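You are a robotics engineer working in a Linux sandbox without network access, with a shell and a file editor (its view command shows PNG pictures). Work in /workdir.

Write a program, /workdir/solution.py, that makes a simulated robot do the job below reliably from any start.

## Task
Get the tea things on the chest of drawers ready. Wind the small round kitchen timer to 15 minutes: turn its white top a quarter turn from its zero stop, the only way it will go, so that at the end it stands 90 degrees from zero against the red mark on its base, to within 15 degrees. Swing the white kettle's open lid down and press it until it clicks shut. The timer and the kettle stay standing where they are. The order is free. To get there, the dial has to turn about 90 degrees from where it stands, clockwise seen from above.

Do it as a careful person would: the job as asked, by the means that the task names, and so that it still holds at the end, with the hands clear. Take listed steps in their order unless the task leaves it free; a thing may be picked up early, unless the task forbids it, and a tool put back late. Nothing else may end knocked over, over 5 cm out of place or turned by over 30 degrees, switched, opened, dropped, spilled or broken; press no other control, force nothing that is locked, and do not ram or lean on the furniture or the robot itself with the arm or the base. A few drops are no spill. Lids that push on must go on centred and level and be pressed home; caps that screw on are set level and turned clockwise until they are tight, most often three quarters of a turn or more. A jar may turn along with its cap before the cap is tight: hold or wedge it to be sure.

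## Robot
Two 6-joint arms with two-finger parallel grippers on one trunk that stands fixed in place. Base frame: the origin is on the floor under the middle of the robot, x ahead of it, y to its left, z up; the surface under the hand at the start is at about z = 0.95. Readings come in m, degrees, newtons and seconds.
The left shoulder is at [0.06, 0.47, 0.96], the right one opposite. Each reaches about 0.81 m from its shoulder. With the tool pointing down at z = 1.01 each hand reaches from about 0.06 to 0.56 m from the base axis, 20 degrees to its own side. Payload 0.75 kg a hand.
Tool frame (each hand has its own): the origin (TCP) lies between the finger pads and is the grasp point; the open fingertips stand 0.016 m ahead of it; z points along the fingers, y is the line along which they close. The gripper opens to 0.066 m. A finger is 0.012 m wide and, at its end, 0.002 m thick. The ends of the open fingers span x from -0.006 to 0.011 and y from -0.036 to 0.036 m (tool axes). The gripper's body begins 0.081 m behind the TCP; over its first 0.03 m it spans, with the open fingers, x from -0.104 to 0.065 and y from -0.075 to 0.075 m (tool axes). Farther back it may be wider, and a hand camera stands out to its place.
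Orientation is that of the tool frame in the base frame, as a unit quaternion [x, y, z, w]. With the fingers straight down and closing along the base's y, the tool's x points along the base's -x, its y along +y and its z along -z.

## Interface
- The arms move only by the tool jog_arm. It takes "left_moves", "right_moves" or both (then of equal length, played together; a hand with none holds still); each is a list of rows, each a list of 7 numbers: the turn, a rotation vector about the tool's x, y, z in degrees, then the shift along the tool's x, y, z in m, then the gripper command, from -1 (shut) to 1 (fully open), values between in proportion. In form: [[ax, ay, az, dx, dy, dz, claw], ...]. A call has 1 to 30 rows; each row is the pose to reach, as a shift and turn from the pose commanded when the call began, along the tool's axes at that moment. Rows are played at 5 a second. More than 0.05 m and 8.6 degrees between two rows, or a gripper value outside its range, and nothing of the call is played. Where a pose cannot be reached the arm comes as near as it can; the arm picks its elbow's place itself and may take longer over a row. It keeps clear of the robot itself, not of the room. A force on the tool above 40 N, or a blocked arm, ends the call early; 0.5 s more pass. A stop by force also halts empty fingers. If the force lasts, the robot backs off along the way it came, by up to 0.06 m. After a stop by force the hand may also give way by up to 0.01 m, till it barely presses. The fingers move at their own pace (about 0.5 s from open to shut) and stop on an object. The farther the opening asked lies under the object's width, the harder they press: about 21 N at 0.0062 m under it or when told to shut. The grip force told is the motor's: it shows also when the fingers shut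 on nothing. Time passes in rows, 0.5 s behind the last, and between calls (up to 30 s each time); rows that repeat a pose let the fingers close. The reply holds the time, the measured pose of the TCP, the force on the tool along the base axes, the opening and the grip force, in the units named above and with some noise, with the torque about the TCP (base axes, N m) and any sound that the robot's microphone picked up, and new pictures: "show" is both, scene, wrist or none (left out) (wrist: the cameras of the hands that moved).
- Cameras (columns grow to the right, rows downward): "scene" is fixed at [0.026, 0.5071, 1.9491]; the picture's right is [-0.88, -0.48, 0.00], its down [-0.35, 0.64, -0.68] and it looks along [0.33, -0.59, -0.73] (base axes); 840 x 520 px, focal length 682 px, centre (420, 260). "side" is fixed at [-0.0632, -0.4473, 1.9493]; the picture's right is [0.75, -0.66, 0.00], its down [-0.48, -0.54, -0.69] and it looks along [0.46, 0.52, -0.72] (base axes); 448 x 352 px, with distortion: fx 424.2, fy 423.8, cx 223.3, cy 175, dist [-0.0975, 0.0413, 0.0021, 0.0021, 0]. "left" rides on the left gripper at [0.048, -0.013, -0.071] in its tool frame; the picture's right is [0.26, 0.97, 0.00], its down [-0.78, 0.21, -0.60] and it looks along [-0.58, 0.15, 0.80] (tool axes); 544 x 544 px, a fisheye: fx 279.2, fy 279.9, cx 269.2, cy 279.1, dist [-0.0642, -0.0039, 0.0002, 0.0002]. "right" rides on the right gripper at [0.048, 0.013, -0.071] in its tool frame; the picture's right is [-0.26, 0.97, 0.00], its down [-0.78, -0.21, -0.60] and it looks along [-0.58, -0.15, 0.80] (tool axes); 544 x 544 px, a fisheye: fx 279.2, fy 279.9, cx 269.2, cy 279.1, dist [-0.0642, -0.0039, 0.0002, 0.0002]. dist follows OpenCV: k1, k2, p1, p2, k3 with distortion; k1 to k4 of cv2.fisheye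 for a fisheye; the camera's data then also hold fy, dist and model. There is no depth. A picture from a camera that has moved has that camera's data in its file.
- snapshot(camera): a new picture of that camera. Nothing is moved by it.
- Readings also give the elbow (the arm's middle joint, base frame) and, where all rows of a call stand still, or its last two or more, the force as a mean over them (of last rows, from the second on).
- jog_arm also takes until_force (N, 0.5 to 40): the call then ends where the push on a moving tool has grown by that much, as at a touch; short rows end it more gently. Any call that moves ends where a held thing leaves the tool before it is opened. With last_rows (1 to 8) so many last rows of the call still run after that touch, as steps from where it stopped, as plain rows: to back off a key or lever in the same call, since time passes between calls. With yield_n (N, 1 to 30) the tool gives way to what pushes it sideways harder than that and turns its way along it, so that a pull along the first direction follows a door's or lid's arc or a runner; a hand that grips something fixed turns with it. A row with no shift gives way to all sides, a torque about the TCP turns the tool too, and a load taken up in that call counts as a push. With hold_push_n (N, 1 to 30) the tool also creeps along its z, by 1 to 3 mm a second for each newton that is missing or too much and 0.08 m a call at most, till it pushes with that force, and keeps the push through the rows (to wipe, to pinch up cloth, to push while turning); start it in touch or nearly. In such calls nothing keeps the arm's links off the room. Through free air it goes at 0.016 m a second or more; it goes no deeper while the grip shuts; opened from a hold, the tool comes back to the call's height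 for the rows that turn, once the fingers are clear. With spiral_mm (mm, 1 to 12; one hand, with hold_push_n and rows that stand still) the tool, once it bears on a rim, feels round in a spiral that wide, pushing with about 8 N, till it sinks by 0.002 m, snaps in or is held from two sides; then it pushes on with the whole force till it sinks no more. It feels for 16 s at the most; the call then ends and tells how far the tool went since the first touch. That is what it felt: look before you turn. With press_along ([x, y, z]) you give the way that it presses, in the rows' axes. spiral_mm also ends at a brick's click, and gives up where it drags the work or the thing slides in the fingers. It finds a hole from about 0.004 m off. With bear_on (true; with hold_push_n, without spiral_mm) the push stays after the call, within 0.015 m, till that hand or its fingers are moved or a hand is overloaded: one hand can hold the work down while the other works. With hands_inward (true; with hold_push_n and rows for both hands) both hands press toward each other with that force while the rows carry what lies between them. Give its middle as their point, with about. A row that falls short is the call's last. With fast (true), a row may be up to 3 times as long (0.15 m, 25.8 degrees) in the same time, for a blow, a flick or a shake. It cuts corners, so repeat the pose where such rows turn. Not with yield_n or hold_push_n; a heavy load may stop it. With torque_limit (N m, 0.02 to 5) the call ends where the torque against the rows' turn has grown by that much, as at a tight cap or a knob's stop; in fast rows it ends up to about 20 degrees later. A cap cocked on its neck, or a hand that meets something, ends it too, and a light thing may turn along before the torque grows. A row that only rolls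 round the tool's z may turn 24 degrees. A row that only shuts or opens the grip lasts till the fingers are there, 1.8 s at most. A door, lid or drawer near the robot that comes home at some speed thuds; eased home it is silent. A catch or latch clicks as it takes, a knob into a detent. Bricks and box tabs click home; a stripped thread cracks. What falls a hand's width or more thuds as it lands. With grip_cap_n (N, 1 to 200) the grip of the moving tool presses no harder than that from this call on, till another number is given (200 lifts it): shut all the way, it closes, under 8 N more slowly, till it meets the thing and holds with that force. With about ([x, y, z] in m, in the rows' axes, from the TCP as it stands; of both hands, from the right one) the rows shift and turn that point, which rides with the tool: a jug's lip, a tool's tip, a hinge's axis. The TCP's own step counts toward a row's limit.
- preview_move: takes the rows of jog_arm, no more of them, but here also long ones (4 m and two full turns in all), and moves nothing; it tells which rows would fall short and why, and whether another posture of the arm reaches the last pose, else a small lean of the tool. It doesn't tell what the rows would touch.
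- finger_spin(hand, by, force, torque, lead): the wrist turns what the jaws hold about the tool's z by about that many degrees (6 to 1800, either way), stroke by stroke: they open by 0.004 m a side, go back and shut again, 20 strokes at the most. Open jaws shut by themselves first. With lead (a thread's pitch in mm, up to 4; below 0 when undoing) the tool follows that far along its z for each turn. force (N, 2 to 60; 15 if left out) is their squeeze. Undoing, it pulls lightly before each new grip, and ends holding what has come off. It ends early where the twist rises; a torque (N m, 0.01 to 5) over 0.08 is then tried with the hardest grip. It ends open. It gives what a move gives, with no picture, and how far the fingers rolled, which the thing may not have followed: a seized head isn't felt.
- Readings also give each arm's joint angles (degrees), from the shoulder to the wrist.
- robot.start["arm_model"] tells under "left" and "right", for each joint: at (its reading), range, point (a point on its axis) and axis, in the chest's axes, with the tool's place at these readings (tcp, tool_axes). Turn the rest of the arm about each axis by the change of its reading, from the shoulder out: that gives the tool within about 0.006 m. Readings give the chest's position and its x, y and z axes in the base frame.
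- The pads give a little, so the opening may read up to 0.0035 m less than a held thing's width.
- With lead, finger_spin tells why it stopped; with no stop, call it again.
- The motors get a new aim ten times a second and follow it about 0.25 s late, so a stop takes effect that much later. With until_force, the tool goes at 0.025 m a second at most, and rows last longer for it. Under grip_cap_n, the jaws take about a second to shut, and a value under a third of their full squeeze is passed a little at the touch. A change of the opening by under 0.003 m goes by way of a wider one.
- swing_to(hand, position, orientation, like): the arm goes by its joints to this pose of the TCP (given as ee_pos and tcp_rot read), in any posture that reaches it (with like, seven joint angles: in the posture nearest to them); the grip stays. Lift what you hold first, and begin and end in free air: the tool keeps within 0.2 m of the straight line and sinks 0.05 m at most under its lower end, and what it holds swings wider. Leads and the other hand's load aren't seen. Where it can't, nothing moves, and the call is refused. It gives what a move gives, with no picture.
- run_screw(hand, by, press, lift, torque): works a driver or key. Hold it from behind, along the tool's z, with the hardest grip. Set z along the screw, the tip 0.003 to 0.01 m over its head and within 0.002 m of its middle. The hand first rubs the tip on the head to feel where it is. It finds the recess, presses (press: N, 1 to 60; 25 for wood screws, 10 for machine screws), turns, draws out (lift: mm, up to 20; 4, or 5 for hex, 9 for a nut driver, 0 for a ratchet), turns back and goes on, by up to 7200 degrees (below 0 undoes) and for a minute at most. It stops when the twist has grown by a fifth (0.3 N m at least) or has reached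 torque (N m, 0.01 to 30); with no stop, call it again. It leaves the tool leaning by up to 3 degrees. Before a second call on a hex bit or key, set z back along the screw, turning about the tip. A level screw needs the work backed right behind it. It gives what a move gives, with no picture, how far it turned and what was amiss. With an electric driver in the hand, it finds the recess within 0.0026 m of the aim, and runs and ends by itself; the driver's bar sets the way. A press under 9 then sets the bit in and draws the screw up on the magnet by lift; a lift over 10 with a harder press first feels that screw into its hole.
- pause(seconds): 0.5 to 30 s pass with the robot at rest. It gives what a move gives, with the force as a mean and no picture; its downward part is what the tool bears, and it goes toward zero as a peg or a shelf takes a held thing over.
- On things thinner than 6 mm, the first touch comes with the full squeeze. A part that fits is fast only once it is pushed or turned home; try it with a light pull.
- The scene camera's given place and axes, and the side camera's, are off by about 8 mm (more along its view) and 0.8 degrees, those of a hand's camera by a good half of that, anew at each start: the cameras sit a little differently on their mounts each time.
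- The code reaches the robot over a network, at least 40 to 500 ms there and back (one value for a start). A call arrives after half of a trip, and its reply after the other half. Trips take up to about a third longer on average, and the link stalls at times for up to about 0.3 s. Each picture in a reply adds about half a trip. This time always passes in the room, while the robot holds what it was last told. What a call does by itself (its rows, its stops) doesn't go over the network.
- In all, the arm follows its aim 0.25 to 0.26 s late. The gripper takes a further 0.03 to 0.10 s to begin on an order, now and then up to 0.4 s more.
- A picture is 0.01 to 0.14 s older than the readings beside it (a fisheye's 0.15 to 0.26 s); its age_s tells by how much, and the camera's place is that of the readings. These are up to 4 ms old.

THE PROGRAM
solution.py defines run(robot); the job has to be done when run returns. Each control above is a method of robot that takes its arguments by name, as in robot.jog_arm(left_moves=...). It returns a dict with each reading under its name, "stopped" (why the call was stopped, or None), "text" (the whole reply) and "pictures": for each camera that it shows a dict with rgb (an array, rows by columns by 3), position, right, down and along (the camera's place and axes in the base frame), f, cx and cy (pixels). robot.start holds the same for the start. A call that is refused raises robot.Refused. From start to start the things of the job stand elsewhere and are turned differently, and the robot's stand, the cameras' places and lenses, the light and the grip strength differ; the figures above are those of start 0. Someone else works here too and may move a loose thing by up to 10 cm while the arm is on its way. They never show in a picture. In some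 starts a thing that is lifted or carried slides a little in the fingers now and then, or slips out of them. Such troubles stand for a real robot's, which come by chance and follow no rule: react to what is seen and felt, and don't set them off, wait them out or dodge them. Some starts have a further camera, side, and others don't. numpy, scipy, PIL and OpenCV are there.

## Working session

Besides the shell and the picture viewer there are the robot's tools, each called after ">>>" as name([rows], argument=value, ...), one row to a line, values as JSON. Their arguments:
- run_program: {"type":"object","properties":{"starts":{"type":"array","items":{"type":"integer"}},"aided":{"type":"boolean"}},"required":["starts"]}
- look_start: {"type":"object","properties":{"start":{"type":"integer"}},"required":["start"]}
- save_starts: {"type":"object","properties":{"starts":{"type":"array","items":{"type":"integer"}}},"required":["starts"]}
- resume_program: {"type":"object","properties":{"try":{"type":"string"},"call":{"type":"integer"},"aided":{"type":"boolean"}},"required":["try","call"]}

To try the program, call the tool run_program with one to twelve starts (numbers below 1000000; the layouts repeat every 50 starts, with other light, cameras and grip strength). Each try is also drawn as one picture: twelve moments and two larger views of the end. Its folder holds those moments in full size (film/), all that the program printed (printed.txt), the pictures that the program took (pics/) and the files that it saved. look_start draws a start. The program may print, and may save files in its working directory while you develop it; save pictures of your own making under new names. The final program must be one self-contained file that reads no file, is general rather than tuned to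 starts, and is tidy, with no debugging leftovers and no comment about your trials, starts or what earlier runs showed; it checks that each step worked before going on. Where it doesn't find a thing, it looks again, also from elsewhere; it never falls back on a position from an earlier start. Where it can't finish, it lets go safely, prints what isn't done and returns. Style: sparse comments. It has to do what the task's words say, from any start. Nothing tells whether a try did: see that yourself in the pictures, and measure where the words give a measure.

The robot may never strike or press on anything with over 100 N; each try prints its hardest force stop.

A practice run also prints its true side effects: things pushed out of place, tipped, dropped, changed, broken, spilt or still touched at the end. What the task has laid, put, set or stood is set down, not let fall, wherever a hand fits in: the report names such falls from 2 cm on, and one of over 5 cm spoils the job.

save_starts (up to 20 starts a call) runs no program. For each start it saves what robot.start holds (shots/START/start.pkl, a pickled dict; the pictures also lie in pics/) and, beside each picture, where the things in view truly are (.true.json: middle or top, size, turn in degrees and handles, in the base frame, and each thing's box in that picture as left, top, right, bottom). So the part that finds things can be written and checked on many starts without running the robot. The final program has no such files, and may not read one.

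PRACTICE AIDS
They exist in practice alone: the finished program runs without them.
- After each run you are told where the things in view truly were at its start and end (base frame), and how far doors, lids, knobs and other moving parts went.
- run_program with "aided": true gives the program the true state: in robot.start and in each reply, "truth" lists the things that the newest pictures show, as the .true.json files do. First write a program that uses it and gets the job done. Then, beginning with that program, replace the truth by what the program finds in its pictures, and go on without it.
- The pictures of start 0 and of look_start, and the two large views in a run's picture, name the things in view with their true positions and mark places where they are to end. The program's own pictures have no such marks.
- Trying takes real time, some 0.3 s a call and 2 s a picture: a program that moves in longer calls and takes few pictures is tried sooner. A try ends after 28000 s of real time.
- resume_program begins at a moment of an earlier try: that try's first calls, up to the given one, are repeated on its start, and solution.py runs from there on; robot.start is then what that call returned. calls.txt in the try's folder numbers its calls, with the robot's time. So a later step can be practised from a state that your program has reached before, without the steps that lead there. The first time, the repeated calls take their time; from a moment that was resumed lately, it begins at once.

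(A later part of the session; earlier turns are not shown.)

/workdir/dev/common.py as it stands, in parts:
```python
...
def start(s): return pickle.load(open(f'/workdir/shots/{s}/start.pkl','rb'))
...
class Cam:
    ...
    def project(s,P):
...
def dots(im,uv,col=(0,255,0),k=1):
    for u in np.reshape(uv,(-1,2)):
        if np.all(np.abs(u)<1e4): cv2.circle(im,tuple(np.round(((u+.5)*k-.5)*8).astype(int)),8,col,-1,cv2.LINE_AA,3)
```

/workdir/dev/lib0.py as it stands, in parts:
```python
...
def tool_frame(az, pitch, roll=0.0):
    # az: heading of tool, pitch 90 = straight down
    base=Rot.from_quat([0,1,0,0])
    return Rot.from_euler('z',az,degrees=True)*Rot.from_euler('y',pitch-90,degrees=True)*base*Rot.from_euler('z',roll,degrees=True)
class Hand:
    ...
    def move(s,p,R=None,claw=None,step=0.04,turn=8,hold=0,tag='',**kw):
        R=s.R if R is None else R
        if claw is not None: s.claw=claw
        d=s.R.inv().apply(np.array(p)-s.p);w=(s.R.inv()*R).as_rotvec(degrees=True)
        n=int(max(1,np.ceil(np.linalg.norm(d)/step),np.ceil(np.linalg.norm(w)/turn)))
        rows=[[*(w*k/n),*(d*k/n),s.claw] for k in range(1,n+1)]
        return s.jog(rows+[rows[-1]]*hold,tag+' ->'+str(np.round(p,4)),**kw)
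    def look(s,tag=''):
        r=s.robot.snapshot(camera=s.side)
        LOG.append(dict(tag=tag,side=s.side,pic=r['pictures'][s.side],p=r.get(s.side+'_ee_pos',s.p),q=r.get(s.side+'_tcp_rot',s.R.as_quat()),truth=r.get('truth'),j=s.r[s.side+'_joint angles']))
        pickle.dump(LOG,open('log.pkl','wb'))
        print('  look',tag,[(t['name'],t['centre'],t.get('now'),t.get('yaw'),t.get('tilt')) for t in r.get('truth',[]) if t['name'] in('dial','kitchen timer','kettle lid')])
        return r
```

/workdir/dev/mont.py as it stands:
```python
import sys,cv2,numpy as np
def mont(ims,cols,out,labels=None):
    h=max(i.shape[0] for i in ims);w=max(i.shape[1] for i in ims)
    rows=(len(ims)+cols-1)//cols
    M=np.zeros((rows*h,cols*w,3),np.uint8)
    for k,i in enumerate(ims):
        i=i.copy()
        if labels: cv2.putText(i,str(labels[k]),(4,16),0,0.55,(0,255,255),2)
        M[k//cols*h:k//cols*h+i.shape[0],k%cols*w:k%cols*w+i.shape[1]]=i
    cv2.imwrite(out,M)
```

```bash
cd /workdir/dev; cat > f2.py <<'E'
from common import *
from scipy.spatial.transform import Rotation as Rot
from scipy.optimize import least_squares
from scipy.ndimage import map_coordinates
from scipy.sparse import lil_matrix
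np.set_printoptions(suppress=True,precision=4,linewidth=200)
M={}
for side,g in(('left',-1),('right',1)):
    R=np.array([[-g*.256,.9667,0],[-.7756,-g*.2055,-.5968],[-.577,-g*.1527,.8024]]);u,_,v=np.linalg.svd(R)
    M[side]=np.array([.048,g*.0127,-.0711]),u@v
# vertices
V0=np.array([[.019,.052,-.036],[.004,.035,.016],[.0039,.033,.016],[-.006,.033,.016],[-.0314,.04,-.0517],[-.0285,.0412,-.0585],[-.0255,.0412,-.0585],[-.025,.0412,-.06],[-.0252,.0414,-.0703],
 [-.002,.0412,-.0548],[.012,.0415,-.0548],[.012,.041,-.048],[.0043,.04,-.0424],[.001,.038,-.024]])
E=[(0,1,14),(2,3,5),(3,4,18),(5,6,2),(7,8,4),(9,10,4),(11,12,3),(12,13,4)]
def model(V,c,side,x):
    c.p=M[side][0]+x[:3];c.R=Rot.from_rotvec(x[3:6]).apply(M[side][1])
    P=np.vstack([V[a]+(V[b]-V[a])*((np.arange(n)+.7)/(n+.4))[:,None] for a,b,n in E]);T=np.vstack([np.tile(V[b]-V[a],(n,1)) for a,b,n in E])*.01
    P=np.vstack([P,P*[1,-1,1]]);T=np.vstack([T,-T*[1,-1,1]])
    u=c.project(P);t=c.project(P+T)-u;t/=np.linalg.norm(t,axis=1)[:,None]
    return u,np.stack([-t[:,1],t[:,0]],1)
def samp(G,u): return map_coordinates(G,[u[...,1],u[...,0]],order=1,mode='nearest')
def meas(G,u,n,r):
    s=np.arange(-r,r+.01,.25);q=u[:,None]+n[:,None]*s[:,None]
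    g=samp(G,q+n[:,None])-samp(G,q-n[:,None]);i=g.argmax(1);k=np.arange(len(u))
    return q[k,i],(g[k,i]>6)&(i>0)&(i<len(s)-1)&(np.linalg.norm(u-[269,279],axis=1)<275)
D=[]
for s in range(40):
    d=start(s)
    for side in('left','right'):
        c=Cam(d['pictures'][side]);G=cv2.GaussianBlur(c.rgb[:,:,0].astype(np.float32),(0,0),.8);Lg=np.log(G+10)
        best=[]
        g=np.arange(-.012,.0121,.003)
        u0,n=model(V0,c,side,np.r_[-.003,np.zeros(5)])
        for a in g:
          for b in g:
            for e in g:
                x=np.array([a-.003,b,e,0,0,0]);u,n=model(V0,c,side,x)
                best.append((np.clip(samp(Lg,u+6*n)-samp(Lg,u-6*n),-.5,.5).mean(),tuple(x)))
        D.append([c,side,G,np.array(max(best)[1])])
V=V0.copy()
for r in(10,6,4,3,2):
    Q=[meas(G,*model(V,c,side,x),r) for c,side,G,x in D]
    nv=V.size
    def res(z):
        V=z[:nv].reshape(-1,3);out=[]
        for (c,side,G,_),(q,ok),x in zip(D,Q,z[nv:].reshape(-1,6)):
            u,n=model(V,c,side,x);e=((u-q)*n).sum(1)*ok;sc=r/6
            out.append(np.r_[np.sign(e)*np.sqrt(np.log1p((e/sc)**2))*1.5,x[:3]/.004,x[3:]/.006])
        return np.r_[np.concatenate(out),((V-V0)-(V-V0).mean(0)).ravel()/.004]
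    z=np.r_[V.ravel(),np.concatenate([d[3] for d in D])];m=len(Q[0][0])+6
    S=lil_matrix((m*len(D)+nv,len(z)));S[:,:nv]=1
    for i in range(len(D)):S[i*m:i*m+m,nv+6*i:nv+6*i+6]=1
    from scipy.optimize._numdiff import approx_derivative
    S=S.tocsr()
    o=least_squares(res,z,jac=lambda z:approx_derivative(res,z,method='2-point',abs_step=1e-6,sparsity=S).toarray(),x_scale=.003,max_nfev=12)
    V=o.x[:nv].reshape(-1,3);X=o.x[nv:].reshape(-1,6)
    for d,x in zip(D,X):d[3]=x
    print(r,o.cost,np.mean([q[1].mean() for q in Q]),min(q[1].mean() for q in Q))
print(V);print(X[::2].mean(0),X[1::2].mean(0),X.std(0),np.abs(X).max(0))
ims=[]
for c,side,G,x in D[:6]:
    im=cv2.resize(c.rgb[:,:,::-1],None,fx=1,fy=1);u,n=model(V,c,side,x);dots(im,u);ims.append(im)
    q,ok=meas(G,u,n,2);print(np.median(np.abs(((u-q)*n).sum(1)[ok])))
mont(ims,3,'m0.png');pickle.dump((V,X),open('fingers.pkl','wb'))
E
time python3 f2.py
```

```text
10 3308.84704538831 0.7627314814814815 0.5740740740740741
6 3030.2432754480287 0.7440972222222222 0.5555555555555556
4 2651.9892043847462 0.6886574074074074 0.4537037037037037
3 2824.4053762922395 0.6854166666666668 0.4351851851851852
2 3500.606496599714 0.6628472222222221 0.39814814814814814
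[[ 0.0286  0.0591 -0.0397]
 [ 0.0202  0.0394  0.0038]
 [ 0.0118  0.0354  0.0164]
 [ 0.0109  0.0309  0.0155]
 [-0.0162  0.0389 -0.0556]
 [-0.0138  0.0458 -0.0546]
 [-0.0165  0.0471 -0.0533]
 [-0.008   0.0395 -0.0621]
 [-0.0082  0.0396 -0.069 ]
 [ 0.0068  0.0439 -0.0537]
 [ 0.0192  0.04   -0.052 ]
 [ 0.0103  0.0451 -0.0533]
 [-0.0002  0.0534 -0.0345]
 [ 0.0065  0.0456 -0.0207]]
[ 0.0099  0.0007 -0.0004 -0.0049  0.0009  0.0026] [ 0.0079 -0.0006  0.0023  0.0015 -0.0001 -0.0017] [0.0036 0.0025 0.0048 0.0059 0.0053 0.0048] [0.0151 0.0073 0.0148 0.0156 0.0121 0.0141]
0.2499999999999971
0.24999999999999167
0.24999999999999584
0.12499999999998912
0.2499999999999924
0.24999999999998557
real	1m9.793s
user	1m25.681s
sys	0m2.477s
```

View /workdir/dev/m0.png

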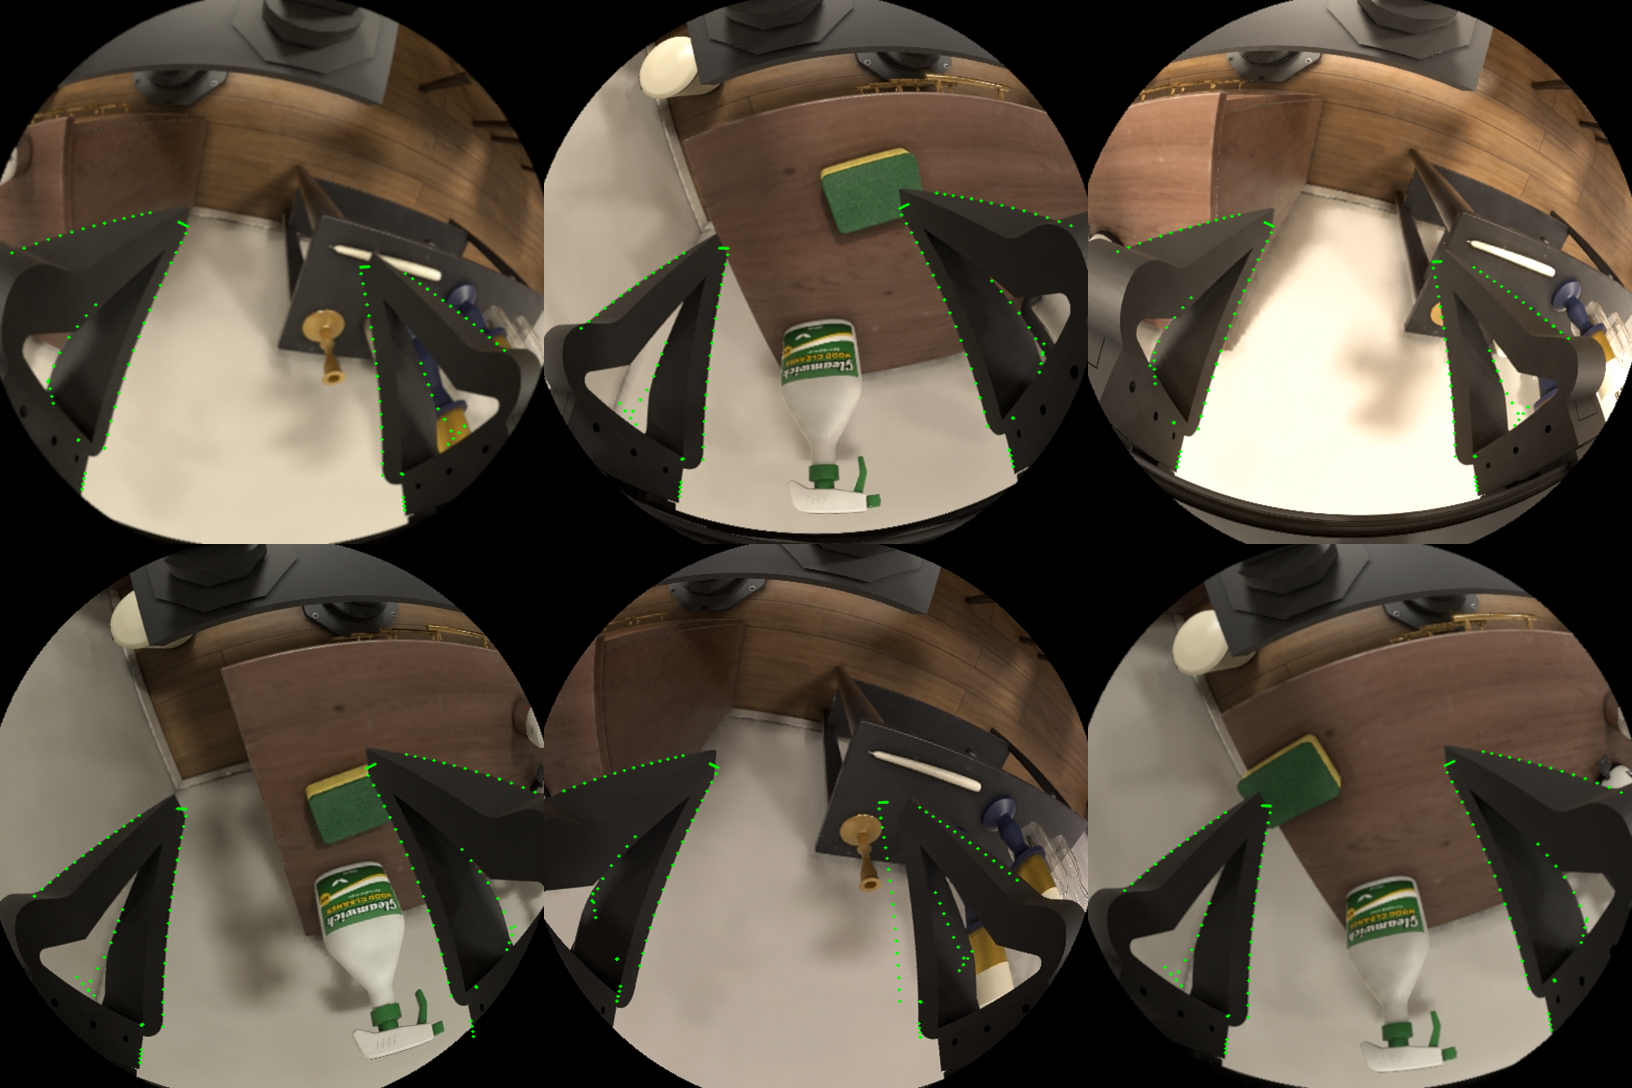

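```bash
cd /workdir/dev; python3 - <<'E'
s=open('f2.py').read()
head=s[:s.index('D=[]')].replace("(9,10,4),(11,12,3),(12,13,4)","(10,9,4),(12,11,3),(13,12,4)")
open('f3.py','w').write(head+'''
L=pickle.load(open('../runs/003_start0/log.pkl','rb'))
c=Cam(L[6]['pic']);G=cv2.GaussianBlur(c.rgb[:,:,0].astype(np.float32),(0,0),.8)
x0=np.r_[-.0108,-.0002,.0004,np.radians([.07,-.05,0])]
sig=np.full((len(V0),1),.0002);sig[[0,9,10,11,13]]=.003;sig[1]=.0005
V=V0.copy()
for r in(14,8,3,2):
    q,ok=meas(G,*model(V,c,'right',x0),r)
    def res(z):
        u,n=model(z.reshape(-1,3),c,'right',x0);return np.r_[((u-q)*n).sum(1)*ok*2,((z.reshape(-1,3)-V0)/sig).ravel()]
    o=least_squares(res,V.ravel(),x_scale=.001,loss='soft_l1');V=o.x.reshape(-1,3);print(o.cost,ok.mean())
print(V)
def fit(c,side):
    G=cv2.GaussianBlur(c.rgb[:,:,0].astype(np.float32),(0,0),.8);Lg=np.log(G+10)
    g=np.arange(-.015,.0151,.003);best=[]
    for a in g:
      for b in g:
        for e in g:
            x=np.array([a-.002,b,e,0,0,0]);u,n=model(V,c,side,x)
            best.append((np.clip(samp(Lg,u+6*n)-samp(Lg,u-6*n),-.5,.5).mean(),tuple(x)))
    x=np.array(max(best)[1])
    for r in (10,6,3,2):
        q,ok=meas(G,*model(V,c,side,x),r)
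        def res(x):
            u,n=model(V,c,side,x);e=((u-q)*n).sum(1)*ok
            return np.r_[np.sign(e)*np.sqrt(np.log1p((e/r*4)**2))*1.5,x[:3]/.005,x[3:]/.006]
        x=least_squares(res,x,x_scale=.003).x
    u,n=model(V,c,side,x);e=np.abs(((u-q)*n).sum(1))
    return x,(ok&(e<1)).mean(),u
X=[];ims=[];Q=[]
for s in range(40):
    d=start(s)
    for side in('left','right'):
        c=Cam(d['pictures'][side]);x,q,u=fit(c,side);X.append(x);Q.append(q)
        im=c.rgb[:,:,::-1].copy();dots(im,u);ims.append(im)
X=np.array(X);print(np.round(Q,2));print(X[::2].mean(0),X[1::2].mean(0),X.std(0),np.abs(X).max(0))
mont([ims[i] for i in np.argsort(Q)[[0,1,2,3,40,79]]],3,'m0.png');pickle.dump((V,X),open('fingers.pkl','wb'))
''')
E
time python3 f3.py
```

```text
29.467063754898216 0.9351851851851852
22.10328320564205 0.9814814814814815
15.153620223109815 0.9629629629629629
15.606774524907578 0.9629629629629629
[[ 0.0141  0.0546 -0.0357]
 [ 0.0036  0.0348  0.0159]
 [ 0.0039  0.0329  0.0161]
 [-0.0061  0.0328  0.016 ]
 [-0.0315  0.0398 -0.0517]
 [-0.0285  0.0412 -0.0578]
 [-0.0255  0.0412 -0.0583]
 [-0.025   0.0412 -0.06  ]
 [-0.0253  0.0412 -0.0703]
 [-0.002   0.041  -0.0553]
 [ 0.012   0.0414 -0.0553]
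 [ 0.0106  0.0401 -0.0494]
 [ 0.0041  0.0399 -0.0425]
 [ 0.0005  0.0388 -0.024 ]]
[0.75 0.96 0.76 0.91 0.68 0.86 0.72 0.94 0.69 0.94 0.76 0.89 0.81 0.91 0.81 0.94 0.66 0.84 0.74 0.92 0.77 0.91 0.68 0.9  0.76 0.94 0.69 0.94 0.72 0.94 0.78 0.87 0.74 0.93 0.74 0.93 0.78 0.93 0.69
 0.94 0.74 0.9  0.7  0.94 0.68 0.91 0.74 0.95 0.67 0.81 0.64 0.91 0.75 0.93 0.75 0.9  0.65 0.91 0.72 0.9  0.7  0.9  0.83 0.95 0.73 0.91 0.66 0.92 0.69 0.98 0.69 0.95 0.74 0.93 0.73 0.95 0.72 0.82
 0.66 0.93]
[-0.0051 -0.0009 -0.0004 -0.0054  0.0087 -0.0082] [-0.0066  0.0003  0.0013  0.0018  0.0077  0.0041] [0.0037 0.0025 0.0049 0.0062 0.0053 0.0075] [0.0166 0.0075 0.0114 0.0156 0.019  0.0168]
real	0m28.058s
user	0m28.071s
sys	0m0.216s
```

View /workdir/dev/m0.png

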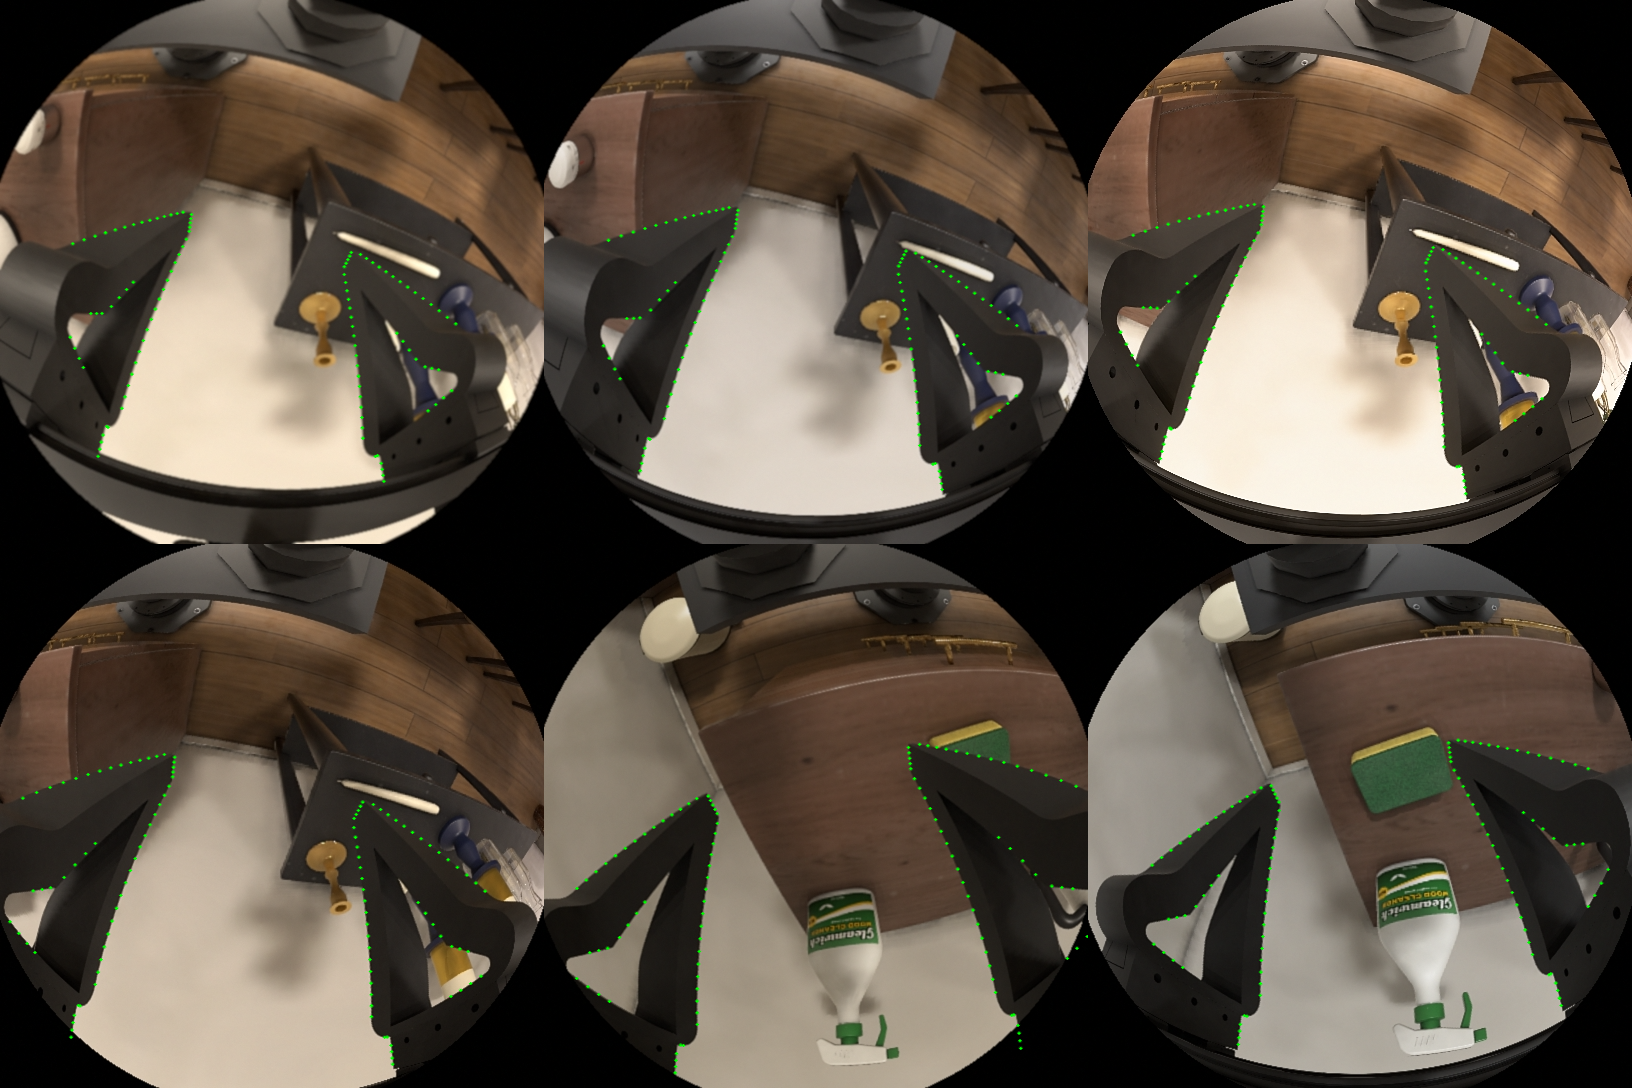

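```bash
cd /workdir/dev; python3 -c "
import pickle,numpy as np
from scipy.spatial.transform import Rotation as Rot
V,X=pickle.load(open('fingers.pkl','rb'));m=X.mean(0);p0=np.array([.048,0,-.0711])
print((Rot.from_rotvec([0,m[4],0]).inv().apply(V-p0-m[:3]*[1,0,1])+p0).round(4)*1000)
"
cat > e3.py <<'E'
def run(robot):
    T={t['name']:t for t in robot.start['truth']}
    c=np.array(T['dial']['centre'])
    h=Hand(robot,'left' if c[1]>0 else 'right')
    az=np.degrees(np.arctan2(*(c-h.shoulder)[1::-1]))
    home=h.p.copy(),h.R
    h.move(c+[0,0,0.16],tool_frame(az,90),hold=1)
    for yaw in (0,45,100,160,-45,-100,-160):
        if yaw==-45: h.move(c+[0,0,0.16],tool_frame(az+40,90))
        R=tool_frame(az+yaw,90)
        back=R.apply([1,0,0])
        h.move(c+[0,0,0.16],R,hold=2);h.look(f'{yaw} hi')
        h.move(c+[0,0,0.06],R,hold=2);h.look(f'{yaw} lo')
        h.move(c+[0,0,0.055]+0.06*back,R,hold=2);h.look(f'{yaw} back')
        if abs(yaw)<50:
            h.move(c+[0,0,0.01]+0.065*back,R,hold=2);h.look(f'{yaw} backlow')
        h.move(c+[0,0,0.16]+0.06*back,R)
E
cat lib0.py e3.py > ../solution.py
```

```text
[[ 19.7  54.6 -36.4]
 [  8.8  34.8  15.1]
 [  9.   32.9  15.3]
 [ -0.9  32.8  15.2]
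 [-25.8  39.8 -52.7]
 [-22.7  41.2 -58.8]
 [-19.7  41.2 -59.3]
 [-19.2  41.2 -61. ]
 [-19.4  41.2 -71.3]
 [  3.7  41.  -56.1]
 [ 17.7  41.4 -55.9]
 [ 16.2  40.1 -50.1]
 [  9.7  39.9 -43.2]
 [  6.   38.8 -24.8]]
```

>>> run_program(starts=[25,34], aided=true)

```text
start 25: the program ran to its end; ended at 61 s after 57 calls; force stops 0; side effects: none; picture: runs/005_start25/film.png
truly, at the start (base frame, m): dial middle [0.3, 0.127, 0.998], turned to 0.0 degrees (shut 0.0, open 355.0); kettle lid middle [0.551, -0.113, 1.206], turned to 81.8 degrees (shut 0.0, open 82.0); sponge middle [0.355, -0.317, 0.966]; wood cleaner bottle trigger middle [0.565, -0.473, 1.175], turned to -0.0 degrees (shut 0.0, open 20.0); wood cleaner bottle middle [0.565, -0.51, 1.085], turned -90.0 degrees; kitchen timer middle [0.3, 0.127, 0.967], turned -178.0 degrees; kettle switch middle [0.453, -0.115, 0.972], turned to 0.0 degrees (shut 0.0, open 14.0)
truly, at the end (base frame, m): dial middle [0.3, 0.127, 0.998], turned to 0.0 degrees (shut 0.0, open 355.0); kettle lid middle [0.551, -0.113, 1.206], turned to 81.8 degrees (shut 0.0, open 82.0); kitchen timer middle [0.3, 0.127, 0.967], turned -178.0 degrees; sponge middle [0.355, -0.317, 0.966]; wood cleaner bottle trigger middle [0.565, -0.473, 1.175], turned to -0.0 degrees (shut 0.0, open 20.0); kettle switch middle [0.453, -0.115, 0.972], turned to 0.0 degrees (shut 0.0, open 14.0); wood cleaner bottle middle [0.565, -0.51, 1.085], turned -90.0 degrees; kettle middle [0.55, -0.091, 1.048], turned -90.0 degrees; top chest drawer middle [0.413, -0.2, 0.81], slid to 0.0 (shut 0.0, open 0.343)
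truly, parts that move: dial turns from 0 (shut) to 355 (open) degrees: 0 at the start, 0 to 0 on the way, 0 at the end; kettle lid turns from 0 (shut) to 82 (open) degrees: 81.8 at the start, 81.8 to 81.8 on the way, 81.8 at the end; wood cleaner bottle trigger turns from 0 (shut) to 20 (open) degrees: -0 at the start, -0 to -0 on the way, -0 at the end; kettle switch turns from 0 (shut) to 14 (open) degrees: 0 at the start, 0 to 0 on the way, 0 at the end; top chest drawer slides from 0 (shut) to 343 (open) mm: 0 at the start, 0 to 0 on the way, 0 at the end
1, -0.113, 1.206], 81.8, None, None), ('kitchen timer', [0.3, 0.127, 0.967], None, -178.0, 0)]
 ->[0.3   0.127 1.058] t 50.6 p [0.3005 0.1244 1.0458] rv [-155.    -0.3   -1.8] F [12.7, -18.5, 6.7] T [0.31, 0.33, 0.03] w 0.0657 0.1 q [55.2, 13.4, 0.0, 75.2, 0.0, 93.2, -100.0] None []
  look -100 lo [('dial', [0.3, 0.127, 0.998], 0.0, None, None), ('kettle lid', [0.551, -0.113, 1.206], 81.8, None, None), ('kitchen timer', [0.3, 0.127, 0.967], None, -178.0, 0)]
 ->[0.3544 0.1523 1.053 ] t 52.2 p [0.3511 0.155  1.0575] rv [-155.2    0.     0.5] F [-7.7, 6.5, -8.0] T [0.14, -0.04, 0.05] w 0.0657 0.0 q [47.2, 13.5, 0.0, 72.8, 0.1, 93.2, -107.9] None []
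  look -100 back [('dial', [0.3, 0.127, 0.998], 0.0, None, None), ('kettle lid', [0.551, -0.113, 1.206], 81.8, None, None), ('kitchen timer', [0.3, 0.127, 0.967], None, -178.0, 0)]
 ->[0.3544 0.1523 1.158 ] t 53.7 p [0.3527 0.154  1.1634] rv [-155.2    0.4    1.5] F [-16.1, 17.3, -19.1] T [-0.19, -0.24, 0.0] w 0.0657 0.1 q [47.1, 20.7, 0.0, 40.7, 0.1, 117.0, -108.0] None []
 ->[0.3   0.127 1.158] t 56.3 p [0.3056 0.1226 1.1481] rv [145.7  -1.8  -0.8] F [15.2, -20.1, 14.1] T [0.24, 0.03, 0.08] w 0.0657 0.1 q [54.8, 20.5, 0.0, 44.3, -0.1, 117.1, -159.7] None []
  look -160 hi [('dial', [0.3, 0.127, 0.998], 0.0, None, None), ('kettle lid', [0.551, -0.113, 1.206], 81.8, None, None), ('kitchen timer', [0.3, 0.127, 0.967], None, -178.0, 0)]
 ->[0.3   0.127 1.058] t 58.0 p [0.2992 0.1277 1.0589] rv [ 1.447e+02 -1.000e-01 -1.000e-01] F [13.8, -16.8, 7.3] T [0.27, 0.28, 0.0] w 0.0657 0.1 q [55.1, 11.5, 0.0, 75.3, 0.0, 93.2, -160.3] None []
  look -160 lo [('dial', [0.3, 0.127, 0.998], 0.0, None, None), ('kettle lid', [0.551, -0.113, 1.206], 81.8, None, None), ('kitchen timer', [0.3, 0.127, 0.967], None, -178.0, 0)]
 ->[0.3491 0.0926 1.053 ] t 59.5 p [0.3448 0.0952 1.0648] rv [144.5   1.4   0.6] F [-12.5, 15.0, -8.6] T [0.19, 0.0, 0.05] w 0.0657 0.0 q [52.7, 22.4, 0.0, 58.0, 0.1, 98.0, -162.9] None []
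  look -160 back [('dial', [0.3, 0.127, 0.998], 0.0, None, None), ('kettle lid', [0.551, -0.113, 1.206], 81.8, None, None), ('kitchen timer', [0.3, 0.127, 0.967], None, -178.0, 0)]
 ->[0.3491 0.0926 1.158 ] t 61.0 p [0.349  0.0902 1.1323] rv [1.447e+02 0.000e+00 1.000e-01] F [-1.6, 0.5, 0.9] T [0.31, 0.22, -0.02] w 0.0657 0.0 q [52.7, 37.8, 0.0, 17.4, 0.1, 124.8, -162.5] None ['left hand out of reach, approached as far as the arm can: row 3 (row 3: joint 5 at its end (1 is at the shoulder); short by 0.022 m and 0.0 degrees)']

start 34: the program ran to its end; ended at 61 s after 57 calls; force stops 0; side effects: none; picture: runs/005_start34/film.png
truly, at the start (base frame, m): dial middle [0.284, -0.121, 0.998], turned to 0.0 degrees (shut 0.0, open 355.0); kettle lid middle [0.551, -0.063, 1.206], turned to 81.8 degrees (shut 0.0, open 82.0); sponge middle [0.39, -0.45, 0.966]; wood cleaner bottle trigger middle [0.565, -0.423, 1.175], turned to -0.0 degrees (shut 0.0, open 20.0); wood cleaner bottle middle [0.565, -0.46, 1.085], turned -90.0 degrees; kitchen timer middle [0.284, -0.121, 0.967], turned 177.0 degrees
truly, at the end (base frame, m): dial middle [0.284, -0.121, 0.998], turned to 0.0 degrees (shut 0.0, open 355.0); kettle lid middle [0.551, -0.063, 1.206], turned to 81.8 degrees (shut 0.0, open 82.0); kitchen timer middle [0.284, -0.121, 0.967], turned 177.0 degrees; kettle switch middle [0.453, -0.065, 0.972], turned to 0.0 degrees (shut 0.0, open 14.0); kettle middle [0.55, -0.041, 1.048], turned -90.0 degrees; top chest drawer middle [0.413, -0.15, 0.81], slid to 0.0 (shut 0.0, open 0.343); sponge middle [0.39, -0.45, 0.966]
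truly, parts that move: dial turns from 0 (shut) to 355 (open) degrees: 0 at the start, 0 to 0 on the way, 0 at the end; kettle lid turns from 0 (shut) to 82 (open) degrees: 81.8 at the start, 81.8 to 81.8 on the way, 81.8 at the end; wood cleaner bottle trigger turns from 0 (shut) to 20 (open) degrees: -0 at the start, -0 to -0 on the way, -0 at the end; kettle switch turns from 0 (shut) to 14 (open) degrees: 0 at the start, 0 to 0 on the way, 0 at the end; top chest drawer slides from 0 (shut) to 343 (open) mm: 0 at the start, 0 to 0 on the way, 0 at the end; second chest drawer slides from 0 (shut) to 343 (open) mm: 0 at the start, 0 to 0 on the way, 0 at the end
imer', [0.284, -0.121, 0.967], None, 177.0, 0)]
 ->[ 0.284 -0.121  1.058] t 51.1 p [ 0.2869 -0.1168  1.0456] rv [-43.   -0.4  -1.7] F [11.9, 19.4, 7.3] T [-0.3, 0.29, 0.03] w 0.0658 0.0 q [57.3, 13.0, 0.0, 75.7, 0.0, 93.0, 100.3] None []
  look -100 lo [('dial', [0.284, -0.121, 0.998], 0.0, None, None), ('kettle lid', [0.551, -0.063, 1.206], 81.8, None, None), ('kitchen timer', [0.284, -0.121, 0.967], None, 177.0, 0)]
 ->[ 0.2399 -0.0803  1.053 ] t 52.7 p [ 0.2395 -0.085   1.0544] rv [-42.8  -0.5   0.1] F [-2.5, -7.1, -7.2] T [-0.06, 0.14, 0.07] w 0.0658 0.0 q [65.2, 12.9, 0.0, 74.2, -0.4, 92.9, 107.9] None []
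  look -100 back [('dial', [0.284, -0.121, 0.998], 0.0, None, None), ('kettle lid', [0.551, -0.063, 1.206], 81.8, None, None), ('kitchen timer', [0.284, -0.121, 0.967], None, 177.0, 0)]
 ->[ 0.2399 -0.0803  1.158 ] t 54.1 p [ 0.2385 -0.0837  1.1682] rv [-43.1   0.2   1.8] F [-9.1, -19.7, -17.0] T [0.19, -0.13, -0.03] w 0.0658 0.0 q [65.3, 19.6, 0.0, 41.4, -0.3, 117.2, 108.1] None []
 ->[ 0.284 -0.121  1.158] t 56.7 p [ 0.2861 -0.1132  1.1454] rv [-101.8   -1.5   -1.1] F [14.1, 24.8, 16.7] T [-0.4, 0.15, 0.03] w 0.0658 0.1 q [57.4, 19.0, 0.0, 47.3, 0.6, 115.5, 159.4] None []
  look -160 hi [('dial', [0.284, -0.121, 0.998], 0.0, None, None), ('kettle lid', [0.551, -0.063, 1.206], 81.8, None, None), ('kitchen timer', [0.284, -0.121, 0.967], None, 177.0, 0)]
 ->[ 0.284 -0.121  1.058] t 58.5 p [ 0.283  -0.1211  1.0582] rv [-102.7   -0.    -0.2] F [11.2, 17.8, 8.1] T [-0.3, 0.31, 0.02] w 0.0658 0.0 q [57.4, 10.8, 0.0, 76.5, 0.1, 92.8, 160.1] None []
  look -160 lo [('dial', [0.284, -0.121, 0.998], 0.0, None, None), ('kettle lid', [0.551, -0.063, 1.206], 81.8, None, None), ('kitchen timer', [0.284, -0.121, 0.967], None, 177.0, 0)]
 ->[ 0.2972 -0.0625  1.053 ] t 60.0 p [ 0.2969 -0.0681  1.0654] rv [-103.1    1.5    0.5] F [-12.1, -20.6, -10.6] T [0.42, -0.13, 0.08] w 0.0658 0.0 q [59.5, 21.4, 0.0, 59.6, 0.0, 97.4, 162.5] None []
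  look -160 back [('dial', [0.284, -0.121, 0.998], 0.0, None, None), ('kettle lid', [0.551, -0.063, 1.206], 81.8, None, None), ('kitchen timer', [0.284, -0.121, 0.967], None, 177.0, 0)]
 ->[ 0.2972 -0.0625  1.158 ] t 61.4 p [ 0.2979 -0.0631  1.1415] rv [-103.1    0.5    0.3] F [-8.7, -16.4, -11.1] T [0.34, -0.13, 0.06] w 0.0658 0.1 q [59.8, 36.0, 0.0, 18.7, -0.2, 124.7, 162.7] None ['right hand out of reach, approached as far as the arm can: row 3 (row 3: joint 5 at its end (1 is at the shoulder); short by 0.018 m and 0.0 degrees)']
```

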